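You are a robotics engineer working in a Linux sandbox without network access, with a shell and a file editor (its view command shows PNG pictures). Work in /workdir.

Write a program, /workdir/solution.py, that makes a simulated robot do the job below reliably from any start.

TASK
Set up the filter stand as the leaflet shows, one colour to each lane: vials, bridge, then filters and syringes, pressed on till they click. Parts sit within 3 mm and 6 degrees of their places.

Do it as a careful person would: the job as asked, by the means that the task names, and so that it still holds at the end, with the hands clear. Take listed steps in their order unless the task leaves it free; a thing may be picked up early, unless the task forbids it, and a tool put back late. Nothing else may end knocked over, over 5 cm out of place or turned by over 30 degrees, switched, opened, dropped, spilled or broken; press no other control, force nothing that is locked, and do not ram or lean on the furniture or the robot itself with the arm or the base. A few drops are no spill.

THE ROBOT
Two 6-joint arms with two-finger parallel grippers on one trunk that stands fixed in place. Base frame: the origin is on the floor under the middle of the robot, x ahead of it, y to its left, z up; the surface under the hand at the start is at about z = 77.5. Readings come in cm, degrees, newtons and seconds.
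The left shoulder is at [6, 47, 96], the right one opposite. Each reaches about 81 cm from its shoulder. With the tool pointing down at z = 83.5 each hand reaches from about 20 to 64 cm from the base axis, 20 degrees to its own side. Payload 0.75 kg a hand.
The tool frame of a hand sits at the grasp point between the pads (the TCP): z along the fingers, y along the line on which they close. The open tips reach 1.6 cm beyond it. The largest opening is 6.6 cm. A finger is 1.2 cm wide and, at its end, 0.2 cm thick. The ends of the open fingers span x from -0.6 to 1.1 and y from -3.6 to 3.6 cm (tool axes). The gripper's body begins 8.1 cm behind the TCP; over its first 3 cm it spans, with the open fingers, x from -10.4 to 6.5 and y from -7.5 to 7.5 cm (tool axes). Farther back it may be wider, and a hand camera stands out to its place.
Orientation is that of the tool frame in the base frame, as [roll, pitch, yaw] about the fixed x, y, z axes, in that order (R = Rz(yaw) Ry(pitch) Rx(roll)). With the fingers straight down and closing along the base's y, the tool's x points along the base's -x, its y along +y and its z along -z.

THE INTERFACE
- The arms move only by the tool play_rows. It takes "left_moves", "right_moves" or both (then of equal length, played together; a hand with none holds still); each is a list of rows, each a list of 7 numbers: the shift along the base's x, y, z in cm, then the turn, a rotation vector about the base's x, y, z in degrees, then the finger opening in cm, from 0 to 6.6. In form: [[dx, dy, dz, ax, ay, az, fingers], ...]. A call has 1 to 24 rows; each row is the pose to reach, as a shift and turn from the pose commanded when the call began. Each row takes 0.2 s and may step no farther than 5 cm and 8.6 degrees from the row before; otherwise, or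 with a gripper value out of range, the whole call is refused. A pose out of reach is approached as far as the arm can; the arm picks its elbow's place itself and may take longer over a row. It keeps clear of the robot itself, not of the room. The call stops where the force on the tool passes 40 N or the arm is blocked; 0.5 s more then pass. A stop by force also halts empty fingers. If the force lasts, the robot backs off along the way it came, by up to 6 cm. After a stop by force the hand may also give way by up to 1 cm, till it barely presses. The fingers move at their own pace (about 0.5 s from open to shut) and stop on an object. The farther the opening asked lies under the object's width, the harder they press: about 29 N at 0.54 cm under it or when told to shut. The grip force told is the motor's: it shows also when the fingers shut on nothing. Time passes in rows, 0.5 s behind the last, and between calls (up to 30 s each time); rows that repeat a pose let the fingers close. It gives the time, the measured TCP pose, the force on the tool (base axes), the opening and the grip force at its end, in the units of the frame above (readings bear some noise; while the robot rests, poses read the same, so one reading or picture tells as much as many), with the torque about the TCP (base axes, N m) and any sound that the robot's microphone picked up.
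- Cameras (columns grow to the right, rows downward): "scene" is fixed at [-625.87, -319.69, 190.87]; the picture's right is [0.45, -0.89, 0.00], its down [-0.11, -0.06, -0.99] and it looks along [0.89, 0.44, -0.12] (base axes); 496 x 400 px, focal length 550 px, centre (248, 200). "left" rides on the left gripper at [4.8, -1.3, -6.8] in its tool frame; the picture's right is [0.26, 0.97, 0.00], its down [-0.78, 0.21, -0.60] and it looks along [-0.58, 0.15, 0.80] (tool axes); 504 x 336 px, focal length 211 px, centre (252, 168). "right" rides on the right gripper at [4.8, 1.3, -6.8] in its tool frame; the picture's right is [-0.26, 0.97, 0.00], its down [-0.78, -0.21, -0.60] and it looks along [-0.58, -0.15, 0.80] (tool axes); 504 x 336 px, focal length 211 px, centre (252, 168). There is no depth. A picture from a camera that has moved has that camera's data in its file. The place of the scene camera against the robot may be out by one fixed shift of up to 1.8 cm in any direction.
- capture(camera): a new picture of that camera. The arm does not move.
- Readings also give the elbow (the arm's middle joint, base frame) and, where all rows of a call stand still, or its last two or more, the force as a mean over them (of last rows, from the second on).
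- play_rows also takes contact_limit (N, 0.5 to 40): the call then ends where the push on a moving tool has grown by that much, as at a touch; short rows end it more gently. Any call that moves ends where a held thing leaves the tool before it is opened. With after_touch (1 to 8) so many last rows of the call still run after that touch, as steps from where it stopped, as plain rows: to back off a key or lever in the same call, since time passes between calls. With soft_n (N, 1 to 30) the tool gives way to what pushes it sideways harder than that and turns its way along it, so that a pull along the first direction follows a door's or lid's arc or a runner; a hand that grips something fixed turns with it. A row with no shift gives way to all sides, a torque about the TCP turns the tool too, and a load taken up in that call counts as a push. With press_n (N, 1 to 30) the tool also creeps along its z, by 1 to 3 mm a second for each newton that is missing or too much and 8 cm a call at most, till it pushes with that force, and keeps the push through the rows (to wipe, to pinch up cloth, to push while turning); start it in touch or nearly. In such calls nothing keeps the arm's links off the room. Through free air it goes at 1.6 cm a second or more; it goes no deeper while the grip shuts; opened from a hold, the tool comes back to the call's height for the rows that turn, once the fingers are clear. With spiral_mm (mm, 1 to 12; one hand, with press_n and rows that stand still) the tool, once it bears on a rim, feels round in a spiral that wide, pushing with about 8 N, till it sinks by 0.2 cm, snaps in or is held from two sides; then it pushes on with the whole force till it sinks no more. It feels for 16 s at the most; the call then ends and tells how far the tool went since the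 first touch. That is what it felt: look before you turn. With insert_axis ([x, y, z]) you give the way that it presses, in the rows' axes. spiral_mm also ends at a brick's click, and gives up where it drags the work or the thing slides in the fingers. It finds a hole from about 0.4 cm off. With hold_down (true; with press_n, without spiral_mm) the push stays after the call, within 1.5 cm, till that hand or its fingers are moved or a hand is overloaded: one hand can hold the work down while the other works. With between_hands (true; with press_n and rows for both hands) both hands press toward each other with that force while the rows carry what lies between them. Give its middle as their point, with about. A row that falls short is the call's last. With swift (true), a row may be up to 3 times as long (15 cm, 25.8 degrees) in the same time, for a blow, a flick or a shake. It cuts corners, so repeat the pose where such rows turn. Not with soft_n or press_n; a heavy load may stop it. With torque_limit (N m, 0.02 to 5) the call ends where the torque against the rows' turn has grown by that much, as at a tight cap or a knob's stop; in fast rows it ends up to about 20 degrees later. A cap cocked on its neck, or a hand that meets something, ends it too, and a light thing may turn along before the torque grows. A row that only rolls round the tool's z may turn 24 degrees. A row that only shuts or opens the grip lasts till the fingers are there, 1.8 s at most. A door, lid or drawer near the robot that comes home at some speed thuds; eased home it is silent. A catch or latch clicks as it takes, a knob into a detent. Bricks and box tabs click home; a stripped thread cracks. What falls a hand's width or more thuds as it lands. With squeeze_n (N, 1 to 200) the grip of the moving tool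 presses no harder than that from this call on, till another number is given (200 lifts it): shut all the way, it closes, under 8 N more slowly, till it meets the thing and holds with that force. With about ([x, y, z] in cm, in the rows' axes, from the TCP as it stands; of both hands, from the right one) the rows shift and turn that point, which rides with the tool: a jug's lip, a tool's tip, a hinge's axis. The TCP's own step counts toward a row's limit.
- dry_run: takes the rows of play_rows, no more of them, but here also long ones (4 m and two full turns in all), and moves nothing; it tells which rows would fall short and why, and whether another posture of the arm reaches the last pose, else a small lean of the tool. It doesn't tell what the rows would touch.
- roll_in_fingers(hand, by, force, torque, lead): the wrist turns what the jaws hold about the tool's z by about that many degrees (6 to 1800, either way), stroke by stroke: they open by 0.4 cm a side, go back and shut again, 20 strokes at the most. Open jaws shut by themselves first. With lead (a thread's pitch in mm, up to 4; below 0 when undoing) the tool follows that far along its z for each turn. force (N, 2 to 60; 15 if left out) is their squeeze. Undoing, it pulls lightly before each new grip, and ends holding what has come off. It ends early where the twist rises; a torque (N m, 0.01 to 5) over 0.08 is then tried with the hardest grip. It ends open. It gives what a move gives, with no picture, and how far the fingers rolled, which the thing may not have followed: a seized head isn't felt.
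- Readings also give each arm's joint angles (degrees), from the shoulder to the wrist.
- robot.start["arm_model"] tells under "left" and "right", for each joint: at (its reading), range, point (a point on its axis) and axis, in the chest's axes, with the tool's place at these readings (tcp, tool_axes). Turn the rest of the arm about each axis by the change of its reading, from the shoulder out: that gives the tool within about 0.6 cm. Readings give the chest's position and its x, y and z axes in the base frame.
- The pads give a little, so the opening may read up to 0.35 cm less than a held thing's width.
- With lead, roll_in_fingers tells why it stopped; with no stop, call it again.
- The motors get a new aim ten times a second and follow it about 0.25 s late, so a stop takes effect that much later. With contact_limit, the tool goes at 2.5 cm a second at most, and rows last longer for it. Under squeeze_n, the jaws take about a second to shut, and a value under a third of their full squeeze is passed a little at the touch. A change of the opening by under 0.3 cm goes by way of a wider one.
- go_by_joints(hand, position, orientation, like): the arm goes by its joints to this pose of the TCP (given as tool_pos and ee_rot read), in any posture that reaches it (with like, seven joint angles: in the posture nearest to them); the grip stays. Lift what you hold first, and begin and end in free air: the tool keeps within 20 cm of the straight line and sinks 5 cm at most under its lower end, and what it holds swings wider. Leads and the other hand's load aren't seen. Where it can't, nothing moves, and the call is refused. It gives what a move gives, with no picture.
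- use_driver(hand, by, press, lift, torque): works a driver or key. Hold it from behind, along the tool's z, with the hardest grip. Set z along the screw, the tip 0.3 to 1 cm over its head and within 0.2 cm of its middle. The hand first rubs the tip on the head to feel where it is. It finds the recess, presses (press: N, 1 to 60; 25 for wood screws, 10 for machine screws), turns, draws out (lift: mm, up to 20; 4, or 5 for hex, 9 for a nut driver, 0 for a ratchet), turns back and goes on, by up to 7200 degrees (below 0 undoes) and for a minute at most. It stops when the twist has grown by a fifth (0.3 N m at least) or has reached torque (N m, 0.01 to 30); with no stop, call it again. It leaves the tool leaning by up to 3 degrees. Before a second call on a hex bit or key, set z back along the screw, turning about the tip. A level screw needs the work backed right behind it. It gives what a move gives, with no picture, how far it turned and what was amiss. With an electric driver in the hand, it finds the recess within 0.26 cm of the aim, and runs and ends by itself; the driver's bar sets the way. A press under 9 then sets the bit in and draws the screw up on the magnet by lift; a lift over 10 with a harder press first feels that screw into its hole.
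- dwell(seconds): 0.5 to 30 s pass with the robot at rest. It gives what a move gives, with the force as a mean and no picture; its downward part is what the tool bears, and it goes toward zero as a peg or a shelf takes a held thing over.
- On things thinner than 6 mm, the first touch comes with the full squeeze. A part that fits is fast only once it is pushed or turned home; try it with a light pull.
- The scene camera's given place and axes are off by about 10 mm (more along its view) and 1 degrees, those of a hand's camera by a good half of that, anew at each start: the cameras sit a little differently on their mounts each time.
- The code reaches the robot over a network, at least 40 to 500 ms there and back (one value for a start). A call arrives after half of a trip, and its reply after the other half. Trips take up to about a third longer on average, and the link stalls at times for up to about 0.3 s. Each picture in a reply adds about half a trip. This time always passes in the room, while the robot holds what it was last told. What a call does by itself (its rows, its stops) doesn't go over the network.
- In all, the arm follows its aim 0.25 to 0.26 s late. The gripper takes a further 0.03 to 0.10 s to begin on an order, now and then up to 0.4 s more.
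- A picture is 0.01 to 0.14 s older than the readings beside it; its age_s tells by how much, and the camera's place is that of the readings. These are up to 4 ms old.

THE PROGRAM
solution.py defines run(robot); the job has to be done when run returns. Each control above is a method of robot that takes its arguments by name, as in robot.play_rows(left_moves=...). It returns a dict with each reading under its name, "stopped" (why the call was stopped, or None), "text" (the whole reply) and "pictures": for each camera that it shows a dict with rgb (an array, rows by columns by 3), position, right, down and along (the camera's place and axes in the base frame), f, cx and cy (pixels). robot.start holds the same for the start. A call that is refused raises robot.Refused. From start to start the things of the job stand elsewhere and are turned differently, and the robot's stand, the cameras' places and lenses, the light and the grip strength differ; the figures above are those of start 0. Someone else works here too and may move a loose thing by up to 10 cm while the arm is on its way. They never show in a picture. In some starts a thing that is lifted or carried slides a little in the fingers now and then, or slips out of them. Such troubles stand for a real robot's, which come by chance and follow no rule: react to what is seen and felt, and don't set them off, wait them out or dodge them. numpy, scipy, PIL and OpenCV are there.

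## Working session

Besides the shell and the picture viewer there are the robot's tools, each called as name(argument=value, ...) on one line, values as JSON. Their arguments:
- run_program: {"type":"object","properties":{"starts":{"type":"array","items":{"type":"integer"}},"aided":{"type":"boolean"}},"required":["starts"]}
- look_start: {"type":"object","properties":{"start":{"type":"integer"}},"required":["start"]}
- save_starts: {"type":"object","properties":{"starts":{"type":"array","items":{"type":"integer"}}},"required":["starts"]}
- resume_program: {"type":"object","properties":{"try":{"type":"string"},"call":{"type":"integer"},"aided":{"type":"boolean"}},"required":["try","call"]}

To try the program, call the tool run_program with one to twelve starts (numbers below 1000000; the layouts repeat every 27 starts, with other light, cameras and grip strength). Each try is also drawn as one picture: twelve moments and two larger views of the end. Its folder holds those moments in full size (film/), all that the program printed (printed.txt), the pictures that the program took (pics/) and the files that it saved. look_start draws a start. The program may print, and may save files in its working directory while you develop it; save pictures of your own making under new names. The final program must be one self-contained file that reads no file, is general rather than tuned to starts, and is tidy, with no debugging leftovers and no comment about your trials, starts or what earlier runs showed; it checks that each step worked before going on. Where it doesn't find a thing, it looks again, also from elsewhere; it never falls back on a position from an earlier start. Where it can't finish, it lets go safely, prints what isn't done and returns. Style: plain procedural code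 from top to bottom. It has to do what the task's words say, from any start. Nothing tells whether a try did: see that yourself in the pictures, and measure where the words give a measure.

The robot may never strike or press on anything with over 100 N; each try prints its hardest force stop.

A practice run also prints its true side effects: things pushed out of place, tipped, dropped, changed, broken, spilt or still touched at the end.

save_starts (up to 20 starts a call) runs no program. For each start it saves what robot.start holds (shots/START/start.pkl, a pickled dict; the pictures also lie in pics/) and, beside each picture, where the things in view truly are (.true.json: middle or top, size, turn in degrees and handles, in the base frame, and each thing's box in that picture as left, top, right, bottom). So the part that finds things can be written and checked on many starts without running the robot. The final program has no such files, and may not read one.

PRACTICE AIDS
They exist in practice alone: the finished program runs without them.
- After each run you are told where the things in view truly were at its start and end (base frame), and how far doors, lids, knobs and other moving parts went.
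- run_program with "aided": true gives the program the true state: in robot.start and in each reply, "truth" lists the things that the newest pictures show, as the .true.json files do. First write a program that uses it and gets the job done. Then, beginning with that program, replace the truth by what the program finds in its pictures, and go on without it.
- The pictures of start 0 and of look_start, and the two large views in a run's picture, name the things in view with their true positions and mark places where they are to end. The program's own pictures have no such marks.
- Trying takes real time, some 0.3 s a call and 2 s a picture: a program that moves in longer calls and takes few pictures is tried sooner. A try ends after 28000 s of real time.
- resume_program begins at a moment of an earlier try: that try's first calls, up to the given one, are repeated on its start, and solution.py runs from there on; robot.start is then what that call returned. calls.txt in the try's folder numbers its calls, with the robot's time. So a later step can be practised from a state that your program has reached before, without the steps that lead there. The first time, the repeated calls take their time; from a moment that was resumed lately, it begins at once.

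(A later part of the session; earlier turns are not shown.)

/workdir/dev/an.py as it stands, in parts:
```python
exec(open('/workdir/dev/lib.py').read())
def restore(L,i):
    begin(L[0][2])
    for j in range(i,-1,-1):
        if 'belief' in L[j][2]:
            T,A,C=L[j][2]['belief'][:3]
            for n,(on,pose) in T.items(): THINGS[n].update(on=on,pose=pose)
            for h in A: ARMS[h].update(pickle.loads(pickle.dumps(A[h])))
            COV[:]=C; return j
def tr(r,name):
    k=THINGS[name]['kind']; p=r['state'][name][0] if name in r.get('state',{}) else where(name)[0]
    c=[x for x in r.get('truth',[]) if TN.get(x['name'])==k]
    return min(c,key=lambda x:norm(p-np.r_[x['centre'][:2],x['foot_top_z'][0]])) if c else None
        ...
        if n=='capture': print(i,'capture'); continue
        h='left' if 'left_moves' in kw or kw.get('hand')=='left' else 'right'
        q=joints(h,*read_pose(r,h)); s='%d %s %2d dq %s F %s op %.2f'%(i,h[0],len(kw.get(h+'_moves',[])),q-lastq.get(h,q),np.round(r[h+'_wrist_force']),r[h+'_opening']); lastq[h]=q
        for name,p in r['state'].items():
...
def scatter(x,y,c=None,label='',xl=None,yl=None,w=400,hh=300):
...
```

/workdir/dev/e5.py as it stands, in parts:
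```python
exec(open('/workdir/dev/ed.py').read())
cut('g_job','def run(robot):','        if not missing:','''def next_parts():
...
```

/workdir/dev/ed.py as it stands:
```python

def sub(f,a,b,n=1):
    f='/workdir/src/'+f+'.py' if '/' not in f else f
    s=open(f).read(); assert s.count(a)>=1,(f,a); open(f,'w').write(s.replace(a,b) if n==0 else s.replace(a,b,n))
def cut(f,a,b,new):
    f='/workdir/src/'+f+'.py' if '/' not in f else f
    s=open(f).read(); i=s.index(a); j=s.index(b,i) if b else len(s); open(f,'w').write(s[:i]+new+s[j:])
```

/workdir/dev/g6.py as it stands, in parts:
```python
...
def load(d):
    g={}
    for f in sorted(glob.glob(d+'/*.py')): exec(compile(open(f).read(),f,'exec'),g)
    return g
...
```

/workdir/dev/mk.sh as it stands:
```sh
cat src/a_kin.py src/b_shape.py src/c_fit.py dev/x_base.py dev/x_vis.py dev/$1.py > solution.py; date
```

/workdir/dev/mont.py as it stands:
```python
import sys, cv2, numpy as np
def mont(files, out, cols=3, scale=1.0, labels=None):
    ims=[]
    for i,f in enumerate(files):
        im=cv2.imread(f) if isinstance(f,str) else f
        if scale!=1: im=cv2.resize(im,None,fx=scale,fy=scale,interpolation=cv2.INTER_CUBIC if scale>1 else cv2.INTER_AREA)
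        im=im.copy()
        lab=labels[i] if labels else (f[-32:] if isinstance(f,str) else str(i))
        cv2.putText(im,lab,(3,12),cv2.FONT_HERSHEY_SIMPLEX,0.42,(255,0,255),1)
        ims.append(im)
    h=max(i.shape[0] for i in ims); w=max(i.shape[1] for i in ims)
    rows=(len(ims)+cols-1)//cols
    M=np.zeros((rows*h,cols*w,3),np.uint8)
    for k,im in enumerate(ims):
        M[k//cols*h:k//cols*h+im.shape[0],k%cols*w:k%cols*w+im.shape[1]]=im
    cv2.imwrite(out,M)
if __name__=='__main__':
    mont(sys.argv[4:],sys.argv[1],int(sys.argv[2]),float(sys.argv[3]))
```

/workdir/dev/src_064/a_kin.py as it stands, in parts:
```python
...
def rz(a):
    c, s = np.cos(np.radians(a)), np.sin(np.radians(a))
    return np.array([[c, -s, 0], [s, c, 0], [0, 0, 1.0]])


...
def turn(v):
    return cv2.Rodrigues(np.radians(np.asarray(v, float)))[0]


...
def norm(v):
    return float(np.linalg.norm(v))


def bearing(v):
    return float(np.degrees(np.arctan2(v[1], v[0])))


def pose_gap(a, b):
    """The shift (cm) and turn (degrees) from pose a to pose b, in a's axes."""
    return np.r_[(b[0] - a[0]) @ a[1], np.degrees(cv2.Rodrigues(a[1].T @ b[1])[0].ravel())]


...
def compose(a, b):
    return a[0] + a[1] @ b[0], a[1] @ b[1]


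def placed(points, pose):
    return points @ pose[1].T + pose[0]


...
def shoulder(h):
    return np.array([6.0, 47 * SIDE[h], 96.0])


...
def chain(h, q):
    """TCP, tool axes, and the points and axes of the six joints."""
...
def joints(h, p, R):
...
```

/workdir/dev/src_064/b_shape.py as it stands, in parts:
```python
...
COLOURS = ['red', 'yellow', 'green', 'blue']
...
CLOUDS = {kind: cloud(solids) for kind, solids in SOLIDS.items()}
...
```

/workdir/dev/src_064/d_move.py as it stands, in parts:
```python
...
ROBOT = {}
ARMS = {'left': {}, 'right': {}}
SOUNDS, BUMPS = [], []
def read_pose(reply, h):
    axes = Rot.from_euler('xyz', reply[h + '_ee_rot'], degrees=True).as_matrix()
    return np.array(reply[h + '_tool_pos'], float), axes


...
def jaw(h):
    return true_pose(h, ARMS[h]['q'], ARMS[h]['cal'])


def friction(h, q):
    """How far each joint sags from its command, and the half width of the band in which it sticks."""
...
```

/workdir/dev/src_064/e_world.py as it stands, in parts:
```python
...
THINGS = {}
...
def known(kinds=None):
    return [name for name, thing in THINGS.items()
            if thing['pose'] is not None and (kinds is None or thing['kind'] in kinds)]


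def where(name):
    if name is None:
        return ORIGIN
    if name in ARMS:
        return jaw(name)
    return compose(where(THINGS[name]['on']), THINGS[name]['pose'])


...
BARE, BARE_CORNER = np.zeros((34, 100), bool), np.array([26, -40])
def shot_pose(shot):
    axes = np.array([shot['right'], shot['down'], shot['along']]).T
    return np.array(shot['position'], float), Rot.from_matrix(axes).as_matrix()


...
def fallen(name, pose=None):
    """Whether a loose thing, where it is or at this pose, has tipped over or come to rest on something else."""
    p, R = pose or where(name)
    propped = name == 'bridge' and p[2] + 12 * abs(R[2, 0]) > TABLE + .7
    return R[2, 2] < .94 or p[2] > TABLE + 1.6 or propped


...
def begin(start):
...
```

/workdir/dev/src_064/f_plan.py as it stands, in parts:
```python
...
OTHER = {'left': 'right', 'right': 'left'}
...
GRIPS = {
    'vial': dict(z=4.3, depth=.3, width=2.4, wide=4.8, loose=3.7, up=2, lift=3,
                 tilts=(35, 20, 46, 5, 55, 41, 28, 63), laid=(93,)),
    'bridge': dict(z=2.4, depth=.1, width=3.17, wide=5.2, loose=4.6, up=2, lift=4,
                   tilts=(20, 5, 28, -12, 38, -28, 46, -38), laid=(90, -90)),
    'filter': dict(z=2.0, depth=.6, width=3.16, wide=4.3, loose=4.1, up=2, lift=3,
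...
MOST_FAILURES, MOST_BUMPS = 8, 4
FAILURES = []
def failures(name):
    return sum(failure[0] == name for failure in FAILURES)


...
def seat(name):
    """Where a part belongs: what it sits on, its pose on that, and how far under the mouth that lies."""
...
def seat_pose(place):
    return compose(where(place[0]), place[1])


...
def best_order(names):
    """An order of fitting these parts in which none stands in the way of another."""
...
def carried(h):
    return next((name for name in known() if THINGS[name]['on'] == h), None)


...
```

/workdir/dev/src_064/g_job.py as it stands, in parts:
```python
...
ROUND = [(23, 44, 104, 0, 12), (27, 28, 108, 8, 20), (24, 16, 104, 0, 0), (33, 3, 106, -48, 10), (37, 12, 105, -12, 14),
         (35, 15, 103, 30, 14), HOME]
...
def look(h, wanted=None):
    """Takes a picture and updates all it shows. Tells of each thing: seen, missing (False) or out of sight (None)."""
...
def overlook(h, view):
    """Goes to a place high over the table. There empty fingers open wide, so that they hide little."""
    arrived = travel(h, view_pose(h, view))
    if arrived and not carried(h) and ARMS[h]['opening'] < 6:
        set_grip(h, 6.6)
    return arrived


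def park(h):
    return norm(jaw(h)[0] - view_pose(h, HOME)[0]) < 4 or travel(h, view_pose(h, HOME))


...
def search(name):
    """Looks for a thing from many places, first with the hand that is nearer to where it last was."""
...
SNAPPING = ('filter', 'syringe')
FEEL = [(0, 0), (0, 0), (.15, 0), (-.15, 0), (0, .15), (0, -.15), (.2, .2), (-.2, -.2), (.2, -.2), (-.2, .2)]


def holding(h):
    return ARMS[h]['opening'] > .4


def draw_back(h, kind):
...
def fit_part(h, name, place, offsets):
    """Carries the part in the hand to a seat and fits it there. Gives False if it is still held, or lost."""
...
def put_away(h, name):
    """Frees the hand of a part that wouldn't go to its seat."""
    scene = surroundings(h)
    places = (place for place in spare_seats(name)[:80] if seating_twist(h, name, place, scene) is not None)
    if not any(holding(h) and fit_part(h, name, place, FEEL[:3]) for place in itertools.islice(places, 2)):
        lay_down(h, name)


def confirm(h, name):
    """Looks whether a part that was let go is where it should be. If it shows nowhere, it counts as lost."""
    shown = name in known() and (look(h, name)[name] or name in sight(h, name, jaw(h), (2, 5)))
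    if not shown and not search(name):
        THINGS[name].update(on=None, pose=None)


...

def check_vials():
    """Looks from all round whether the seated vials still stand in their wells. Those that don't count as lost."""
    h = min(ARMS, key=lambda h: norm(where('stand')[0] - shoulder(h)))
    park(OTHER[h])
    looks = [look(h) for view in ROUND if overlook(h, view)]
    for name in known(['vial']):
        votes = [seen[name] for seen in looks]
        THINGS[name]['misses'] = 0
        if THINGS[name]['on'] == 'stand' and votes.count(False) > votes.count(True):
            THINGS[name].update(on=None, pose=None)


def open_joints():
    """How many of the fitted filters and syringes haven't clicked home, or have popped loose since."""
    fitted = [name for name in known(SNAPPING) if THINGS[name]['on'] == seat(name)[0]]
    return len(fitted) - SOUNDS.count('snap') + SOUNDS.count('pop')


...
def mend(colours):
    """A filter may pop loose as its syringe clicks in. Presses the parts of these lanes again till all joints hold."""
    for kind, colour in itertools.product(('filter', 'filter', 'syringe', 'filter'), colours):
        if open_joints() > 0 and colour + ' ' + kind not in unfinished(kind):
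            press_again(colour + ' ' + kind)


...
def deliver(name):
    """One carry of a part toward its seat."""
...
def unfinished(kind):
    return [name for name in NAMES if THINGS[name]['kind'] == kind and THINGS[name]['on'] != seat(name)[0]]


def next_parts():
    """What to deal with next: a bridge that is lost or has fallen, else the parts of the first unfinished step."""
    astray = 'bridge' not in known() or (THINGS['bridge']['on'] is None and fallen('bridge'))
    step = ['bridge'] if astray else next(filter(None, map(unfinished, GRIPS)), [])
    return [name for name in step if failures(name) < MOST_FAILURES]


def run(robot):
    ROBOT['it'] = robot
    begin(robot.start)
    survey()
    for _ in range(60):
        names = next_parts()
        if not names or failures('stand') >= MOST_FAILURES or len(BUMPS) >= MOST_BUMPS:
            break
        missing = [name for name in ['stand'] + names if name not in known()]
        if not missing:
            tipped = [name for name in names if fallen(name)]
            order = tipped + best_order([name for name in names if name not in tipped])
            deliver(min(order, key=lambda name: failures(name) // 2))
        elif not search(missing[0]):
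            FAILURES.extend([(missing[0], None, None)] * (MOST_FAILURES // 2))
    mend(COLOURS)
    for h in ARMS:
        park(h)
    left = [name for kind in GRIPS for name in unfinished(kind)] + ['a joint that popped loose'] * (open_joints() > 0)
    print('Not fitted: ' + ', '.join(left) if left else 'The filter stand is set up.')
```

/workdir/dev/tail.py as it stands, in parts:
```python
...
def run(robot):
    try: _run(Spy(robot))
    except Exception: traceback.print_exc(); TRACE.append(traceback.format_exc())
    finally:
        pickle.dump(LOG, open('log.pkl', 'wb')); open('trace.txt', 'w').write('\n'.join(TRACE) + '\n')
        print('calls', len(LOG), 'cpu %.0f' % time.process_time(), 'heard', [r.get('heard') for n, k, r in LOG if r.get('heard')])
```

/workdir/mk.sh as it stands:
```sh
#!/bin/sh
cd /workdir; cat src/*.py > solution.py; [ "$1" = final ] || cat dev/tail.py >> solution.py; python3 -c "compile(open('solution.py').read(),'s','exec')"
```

View /workdir/view/a.png

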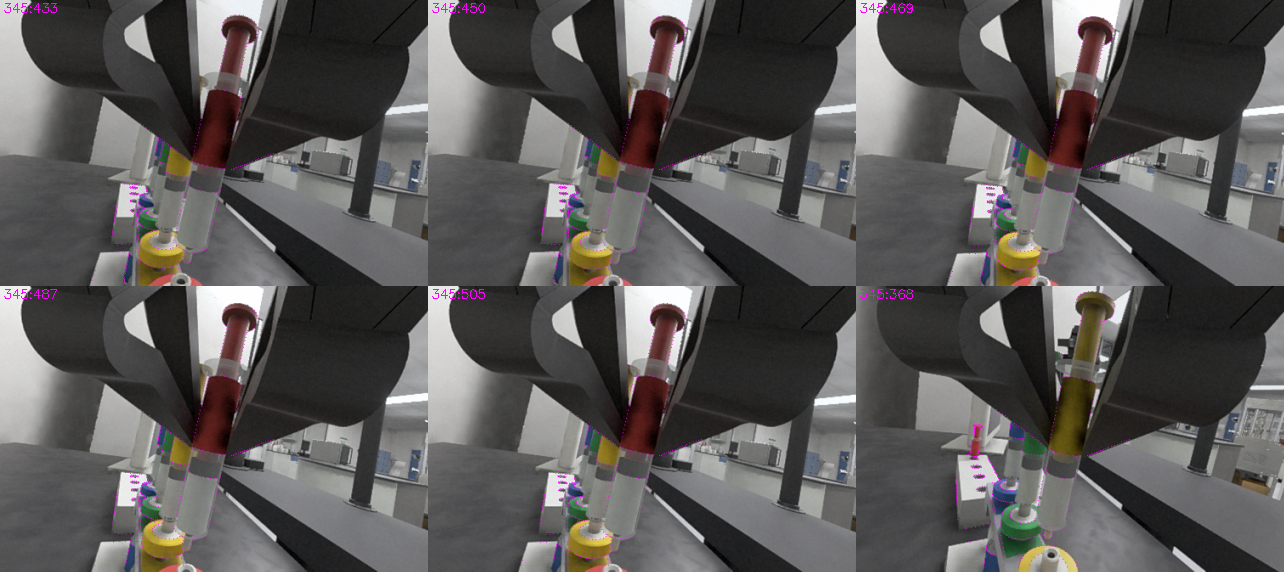

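```bash
cd /workdir && cat > dev/p1.py <<'EOF'
exec(open('/workdir/dev/an.py').read())
import re
rows=[]
for d in sorted(glob.glob('/workdir/runs/05[05]_*')+glob.glob('/workdir/runs/06[0-9]_*')):
    if not os.path.exists(d+'/trace.txt'): continue
    T=open(d+'/trace.txt').read().split('\n'); L=pickle.load(open(d+'/log.pkl','rb'))
    a=None
    for line in T:
        m=re.match(r'\s*(\d+)\s+lower (left|right) (\w+ \w+) (1\.[\d]+)',line)
        if m: a,h,name=int(m[1]),m[2],m[3]
        m=re.match(r'\s*(\d+)\s+snap_in -> (\w+)',line)
        if m and a is not None:
            b=int(m[1]); ok=m[2]=='True'
            restore(L,a+1)
            if THINGS[seat(name)[0]]['pose'] is None: continue
            g=seat_pose(seat(name))[0]
            st=[(L[i][2]['state'].get(name), L[i]) for i in range(a+1,b+1) if L[i][0]=='play_rows']
            if any(s[0] is None for s in st): continue
            J=jaw(h); A=rz(bearing(J[1][:,1]))
            P=np.array([(s[0][0]-g)@A for s in st])
            rows.append(dict(run=d.split('/')[-1],a=a,b=b,ok=ok,name=name,h=h,P=P,tilt=np.degrees(np.arccos(-J[1][2,2])),fwd=J[1][:,2]@A,reach=norm((g-shoulder(h))[:2]),heard=[s[1][2].get('heard') for s in st]))
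            a=None
pickle.dump(rows,open('/workdir/dev/snaps.pkl','wb'))
EOF
python3 dev/p1.py; cat > dev/p2.py <<'EOF'
exec(open('/workdir/dev/an.py').read())
R=[r for r in pickle.load(open('/workdir/dev/snaps.pkl','rb')) if '328' not in r['run']]
ims=[]
print(R[0]['fwd'])
for kind in ('filter','syringe'):
  for h in ARMS:
    S=[r for r in R if kind in r['name'] and r['h']==h]
    ok=[r for r in S if r['ok']]; bad=[r for r in S if not r['ok'] and r['P'][:,2].min()>.45]
    inside=np.array([r['P'][np.argmax(r['P'][:,2]<.33)] for r in ok])
    rim=np.array([r['P'][np.argmax(r['P'][:,2]<r['P'][:,2].min()+.12)] for r in bad]).reshape(-1,3)
    print(kind,h,len(ok),len(bad),'inside mean',inside[:,:2].mean(0).round(3),'sd',inside[:,:2].std(0).round(3))
    t=np.array([r['tilt'] for r in ok])
    for lo,hi in ((0,30),(30,47),(47,55),(55,63),(63,90)):
        m=(t>=lo)&(t<hi)
        if m.sum(): print('    tilt',lo,hi,m.sum(),sum(lo<=r['tilt']<hi for r in bad),inside[m,:2].mean(0).round(3),inside[m,:2].std(0).round(3))
    X=np.r_[inside,rim]; ims.append(scatter(X[:,0],X[:,1],[0]*len(inside)+[1]*len(rim),kind+' '+h,(-.35,.35),(-.35,.35),400,400))
cv2.imwrite('/workdir/view/a.png',np.hstack(ims))
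EOF
python3 dev/p2.py
```

```text
[-0.   -0.45 -0.89]
filter left 115 0 inside mean [-0.    0.03] sd [0.06 0.06]
    tilt 0 30 68 0 [0.01 0.05] [0.06 0.05]
    tilt 30 47 45 0 [-0.01  0.01] [0.06 0.06]
    tilt 47 55 2 0 [-0.03 -0.07] [0.07 0.03]
filter right 189 4 inside mean [0.   0.03] sd [0.04 0.04]
    tilt 0 30 78 0 [0.   0.03] [0.03 0.04]
    tilt 30 47 87 1 [0.   0.02] [0.04 0.04]
    tilt 47 55 16 1 [-0.01  0.03] [0.04 0.04]
    tilt 55 63 8 2 [-0.02  0.02] [0.03 0.03]
syringe left 112 23 inside mean [-0.02  0.03] sd [0.06 0.06]
    tilt 30 47 22 3 [-0.01  0.03] [0.05 0.05]
    tilt 47 55 70 10 [-0.02  0.04] [0.06 0.06]
    tilt 55 63 15 6 [-0.03  0.03] [0.06 0.07]
    tilt 63 90 5 4 [-0.05  0.01] [0.06 0.03]
syringe right 192 5 inside mean [0.01 0.03] sd [0.05 0.05]
    tilt 30 47 30 0 [0.01 0.06] [0.04 0.04]
    tilt 47 55 99 3 [0.01 0.02] [0.05 0.05]
    tilt 55 63 47 0 [0.01 0.02] [0.05 0.05]
    tilt 63 90 16 2 [0.   0.04] [0.04 0.05]
```

View /workdir/view/a.png

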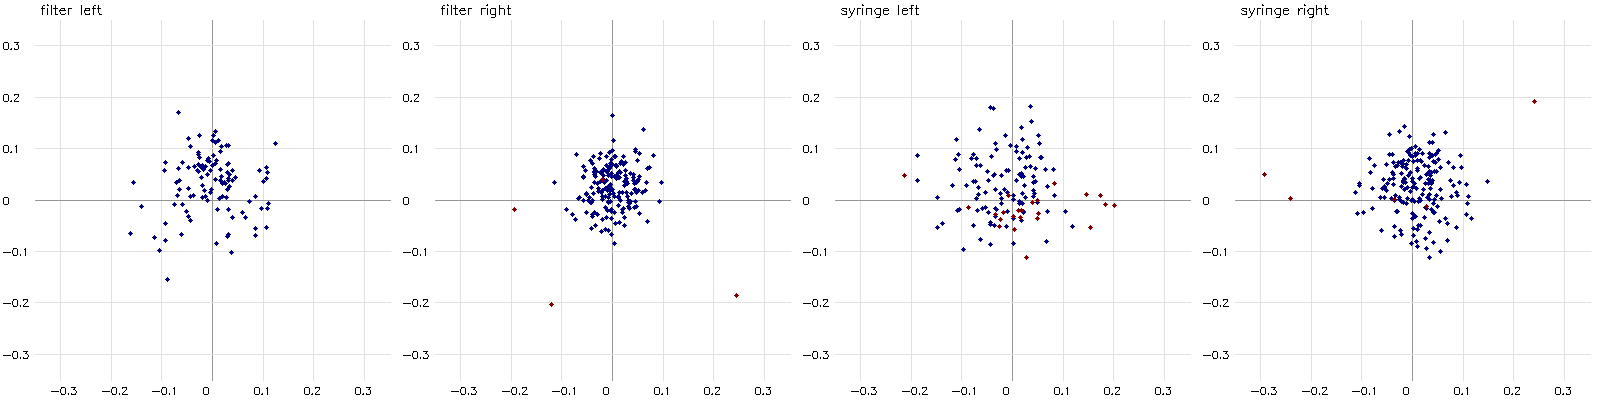

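```bash
cd /workdir && python3 - <<'EOF'
exec(open('/workdir/dev/ed.py').read())
cut('g_job', "FEEL = [", "\n\n\ndef holding", """# Offsets at which to feel for a seat: along the line on which the fingers close, and back toward the wrist
FEEL = [(0, .03), (0, .16), (0, 0), (0, -.13), (.15, .03), (-.15, .03), (.2, .2), (-.2, -.2), (.2, -.2), (-.2, .2)]""")
cut('g_job', "def check_vials(", "def open_joints(", '''def check_seated(kinds):
    """Looks from all round whether the fitted parts of these kinds are still there. Those that aren't count as lost."""
    h = min(ARMS, key=lambda h: norm(where('stand')[0] - shoulder(h)))
    park(OTHER[h])
    looks = [look(h) for view in ROUND if overlook(h, view)]
    for name in known(kinds):
        votes, parent = [seen[name] for seen in looks], seat(name)[0]
        THINGS[name]['misses'] = 0
        if THINGS[name]['on'] == parent and (parent not in known() or votes.count(False) > votes.count(True)):
            THINGS[name].update(on=None, pose=None)


''')
sub('g_job', "        check_vials()\n", "        check_seated(['vial'])\n")
cut('g_job', "def run(robot):", None, '''def assemble():
    """Fits part after part, searching for what is missing, till all is done or nothing more can be."""
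    for _ in range(60):
        names = next_parts()
        if not names or failures('stand') >= MOST_FAILURES or len(BUMPS) >= MOST_BUMPS:
            break
        missing = [name for name in ['stand'] + names if name not in known()]
        if not missing:
            tipped = [name for name in names if fallen(name)]
            order = tipped + best_order([name for name in names if name not in tipped])
            deliver(min(order, key=lambda name: failures(name) // 2))
        elif not search(missing[0]):
            FAILURES.extend([(missing[0], None, None)] * (MOST_FAILURES // 2))
    mend(COLOURS)


def run(robot):
    ROBOT['it'] = robot
    begin(robot.start)
    survey()
    assemble()
    if open_joints() > 0:
        check_seated(SNAPPING)
        assemble()
    for h in ARMS:
        park(h)
    left = [name for kind in GRIPS for name in unfinished(kind)] + ['a joint that popped loose'] * (open_joints() > 0)
    print('Not fitted: ' + ', '.join(left) if left else 'The filter stand is set up.')
''')
EOF
cat > dev/fz.py <<'EOF'
# replays a log up to a call, then goes on with a misbehaving stand-in; looks for exceptions
exec(open('/workdir/dev/lib.py').read())
import traceback,io,contextlib
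seed=int(sys.argv[1]); rng=np.random.default_rng(seed)
d=rng.choice(sorted(glob.glob('/workdir/runs/06[34]_*'))); L=pickle.load(open(d+'/log.pkl','rb'))
caps=[i for i in range(len(L)) if 'belief' in L[i][2]]
N=int(rng.choice(caps)) if seed%8 else 0; mode=['near','blank','random','near'][seed%4]; rate=rng.choice([0,.01,.04])
PICS={h:[r['pictures'][h] for n,k,r in L if n=='capture' and k['camera']==h] for h in ARMS}
class Stop(BaseException): pass
class Fake:
    class Refused(Exception): pass
    def __init__(s):
        s.start=L[0][2]; s.calls=0; r=[x[2] for x in L[:N+1] if x[0]!='capture'][-1]
        s.q={h:joints(h,*read_pose(r,h)) for h in ARMS}; s.cmd={h:v.copy() for h,v in s.q.items()}; s.op={h:r[h+'_opening'] for h in ARMS}
    def reply(s,heard=None,stopped=None):
        s.calls+=1
        if time.process_time()>float(sys.argv[2]): raise Stop
        r=dict(stopped=stopped,text='',heard=heard)
        for h in ARMS:
            p,R=chain(h,s.q[h])[:2]; r[h+'_tool_pos']=p; r[h+'_ee_rot']=Rot.from_matrix(R).as_euler('xyz',degrees=True); r[h+'_opening']=s.op[h]
        return r
    def go(s,h,q):
        s.cmd[h]=q; sag,band=friction(h,q); s.q[h]=np.clip(s.q[h],q+sag-band,q+sag+band)
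    def go_by_joints(s,hand,position,orientation,like):
        if rng.random()<rate: raise s.Refused()
        s.go(hand,joints(hand,np.array(position),Rot.from_euler('xyz',orientation,degrees=True).as_matrix())); return s.reply()
    def play_rows(s,**kw):
        h='left' if 'left_moves' in kw else 'right'; rows=kw[h+'_moves']; p,R=chain(h,s.cmd[h])[:2]; stopped=heard=None
        assert np.isfinite(rows).all() and 0<=rows[-1][6]<=6.6,rows[-1]
        if rng.random()<rate/4: raise s.Refused()
        if rng.random()<rate/4: rows=rows[:len(rows)//2+1]; stopped='force'
        for r in np.array(rows): s.go(h,joints(h,p+r[:3],turn(r[3:6])@R))
        if r[6]>0: s.op[h]=r[6]
        elif s.op[h]>0 and not carried(h):
            n=min(known(GRIPS),key=lambda n:np.linalg.norm(placed(CLOUDS[THINGS[n]['kind']],where(n))-jaw(h)[0],axis=1).min())
            s.op[h]=GRIPS[THINGS[n]['kind']]['width']*(rng.random()>.15)
        n=carried(h)
        if n and rng.random()<rate: s.op[h]=0; stopped='held thing left the tool'
        if n and THINGS[n]['kind'] in SNAPPING and seat(n)[0] in known() and norm(where(n)[0]-seat_pose(seat(n))[0])<.5 and rng.random()<.6: heard='snap'
        if rng.random()<rate/3: heard='pop'
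        return s.reply(heard,stopped)
    def capture(s,camera):
        h=camera; p,R=compose(chain(h,s.q[h])[:2],ARMS[h]['mount'])
        shot=min(PICS[h],key=lambda x:norm(pose_gap(shot_pose(x),(p,R))/[1,1,1,3,3,3])) if mode!='random' else PICS[h][rng.integers(len(PICS[h]))]
        rgb=np.full_like(shot['rgb'],rng.choice([0,90,255])) if mode=='blank' or (N==0 and seed%16==0) else shot['rgb']
        return dict(pictures={h:dict(shot,rgb=rgb,position=p,right=R[:,0],down=R[:,1],along=R[:,2])})
exec(open('/workdir/dev/an.py').read().split('def tr(')[0].split('\n',1)[1])
if N:
    def survey():
        j=caps[0]; restore(L,N); BARE[:]=L[N][2]['belief'][3]
        for h in ARMS:
            ARMS[h].update(q=robot.q[h].copy(),command=robot.q[h].copy(),exact=False,opening=robot.op[h]); capture(h)
        SOUNDS[:]=['snap']*len([n for n in known(SNAPPING) if THINGS[n]['on']==seat(n)[0]])
        for h in ARMS:
            n=carried(h)
            if n:
                if not fit_part(h,n,seat(n),FEEL) and carried(h): put_away(h,n)
                confirm(h,n)
robot=Fake(); out=io.StringIO(); tag='%d %s %d %s %.2f'%(seed,d[-3:],N,mode,rate)
try:
    with contextlib.redirect_stdout(out): run(robot)
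    print(tag,'calls',robot.calls,'cpu %.0f'%time.process_time(),'holds',[carried(h) for h in ARMS],out.getvalue()[:70].strip())
except Stop: print(tag,'calls',robot.calls,'still going')
except Exception: print(tag,'CRASH',''.join(traceback.format_exc().splitlines(True)[-13:]))
EOF
export OMP_NUM_THREADS=1 OPENBLAS_NUM_THREADS=1; seq 0 15 | timeout 560 xargs -P2 -I{} python3 dev/fz.py {} 60 2>&1
```

```text
0 350 0 near 0.01 CRASH     check_seated(SNAPPING)
    ~~~~~~~~~~~~^^^^^^^^^^
  File "/workdir/src/g_job.py", line 368, in check_seated
    h = min(ARMS, key=lambda h: norm(where('stand')[0] - shoulder(h)))
  File "/workdir/src/g_job.py", line 368, in <lambda>
    h = min(ARMS, key=lambda h: norm(where('stand')[0] - shoulder(h)))
                                     ~~~~~^^^^^^^^^
  File "/workdir/src/e_world.py", line 53, in where
    return compose(where(THINGS[name]['on']), THINGS[name]['pose'])
  File "/workdir/src/a_kin.py", line 65, in compose
    return a[0] + a[1] @ b[0], a[1] @ b[1]
                         ~^^^
TypeError: 'NoneType' object is not subscriptable

1 355 300 blank 0.04 calls 265 cpu 50 holds [None, None] Not fitted: red filter, yellow filter, green filter, blue filter, red
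2 350 148 random 0.00 calls 32 still going
4 346 383 near 0.04 calls 20 cpu 7 holds [None, None] The filter stand is set up.
3 348 60 near 0.00 calls 101 still going
5 345 402 blank 0.00 calls 203 still going
7 352 300 near 0.04 calls 62 cpu 49 holds [None, None] Not fitted: red filter, red syringe, yellow syringe, green syringe, bl
6 340 230 random 0.01 calls 71 still going
8 346 0 near 0.00 calls 74 still going
9 340 357 blank 0.04 calls 254 still going
11 333 76 near 0.04 calls 125 still going
10 347 362 random 0.00 calls 33 still going
12 343 126 near 0.04 calls 57 still going
13 351 359 blank 0.04 calls 222 still going
15 352 324 near 0.04 calls 75 still going
14 333 362 random 0.01 calls 63 still going
```

```bash
cd /workdir && python3 - <<'EOF'
exec(open('/workdir/dev/ed.py').read())
sub('g_job', "    if open_joints() > 0:\n        check_seated(SNAPPING)", "    if open_joints() > 0 and not unfinished('bridge'):\n        check_seated(SNAPPING)")
EOF
./mk.sh; awk 'length>120' src/*.py | wc -l; export OMP_NUM_THREADS=1 OPENBLAS_NUM_THREADS=1; (seq 16 45 | timeout 1700 nice -n 19 xargs -P1 -I{} python3 dev/fz.py {} 90 > /tmp/fz.out 2>&1 &)
```

```text
0
```

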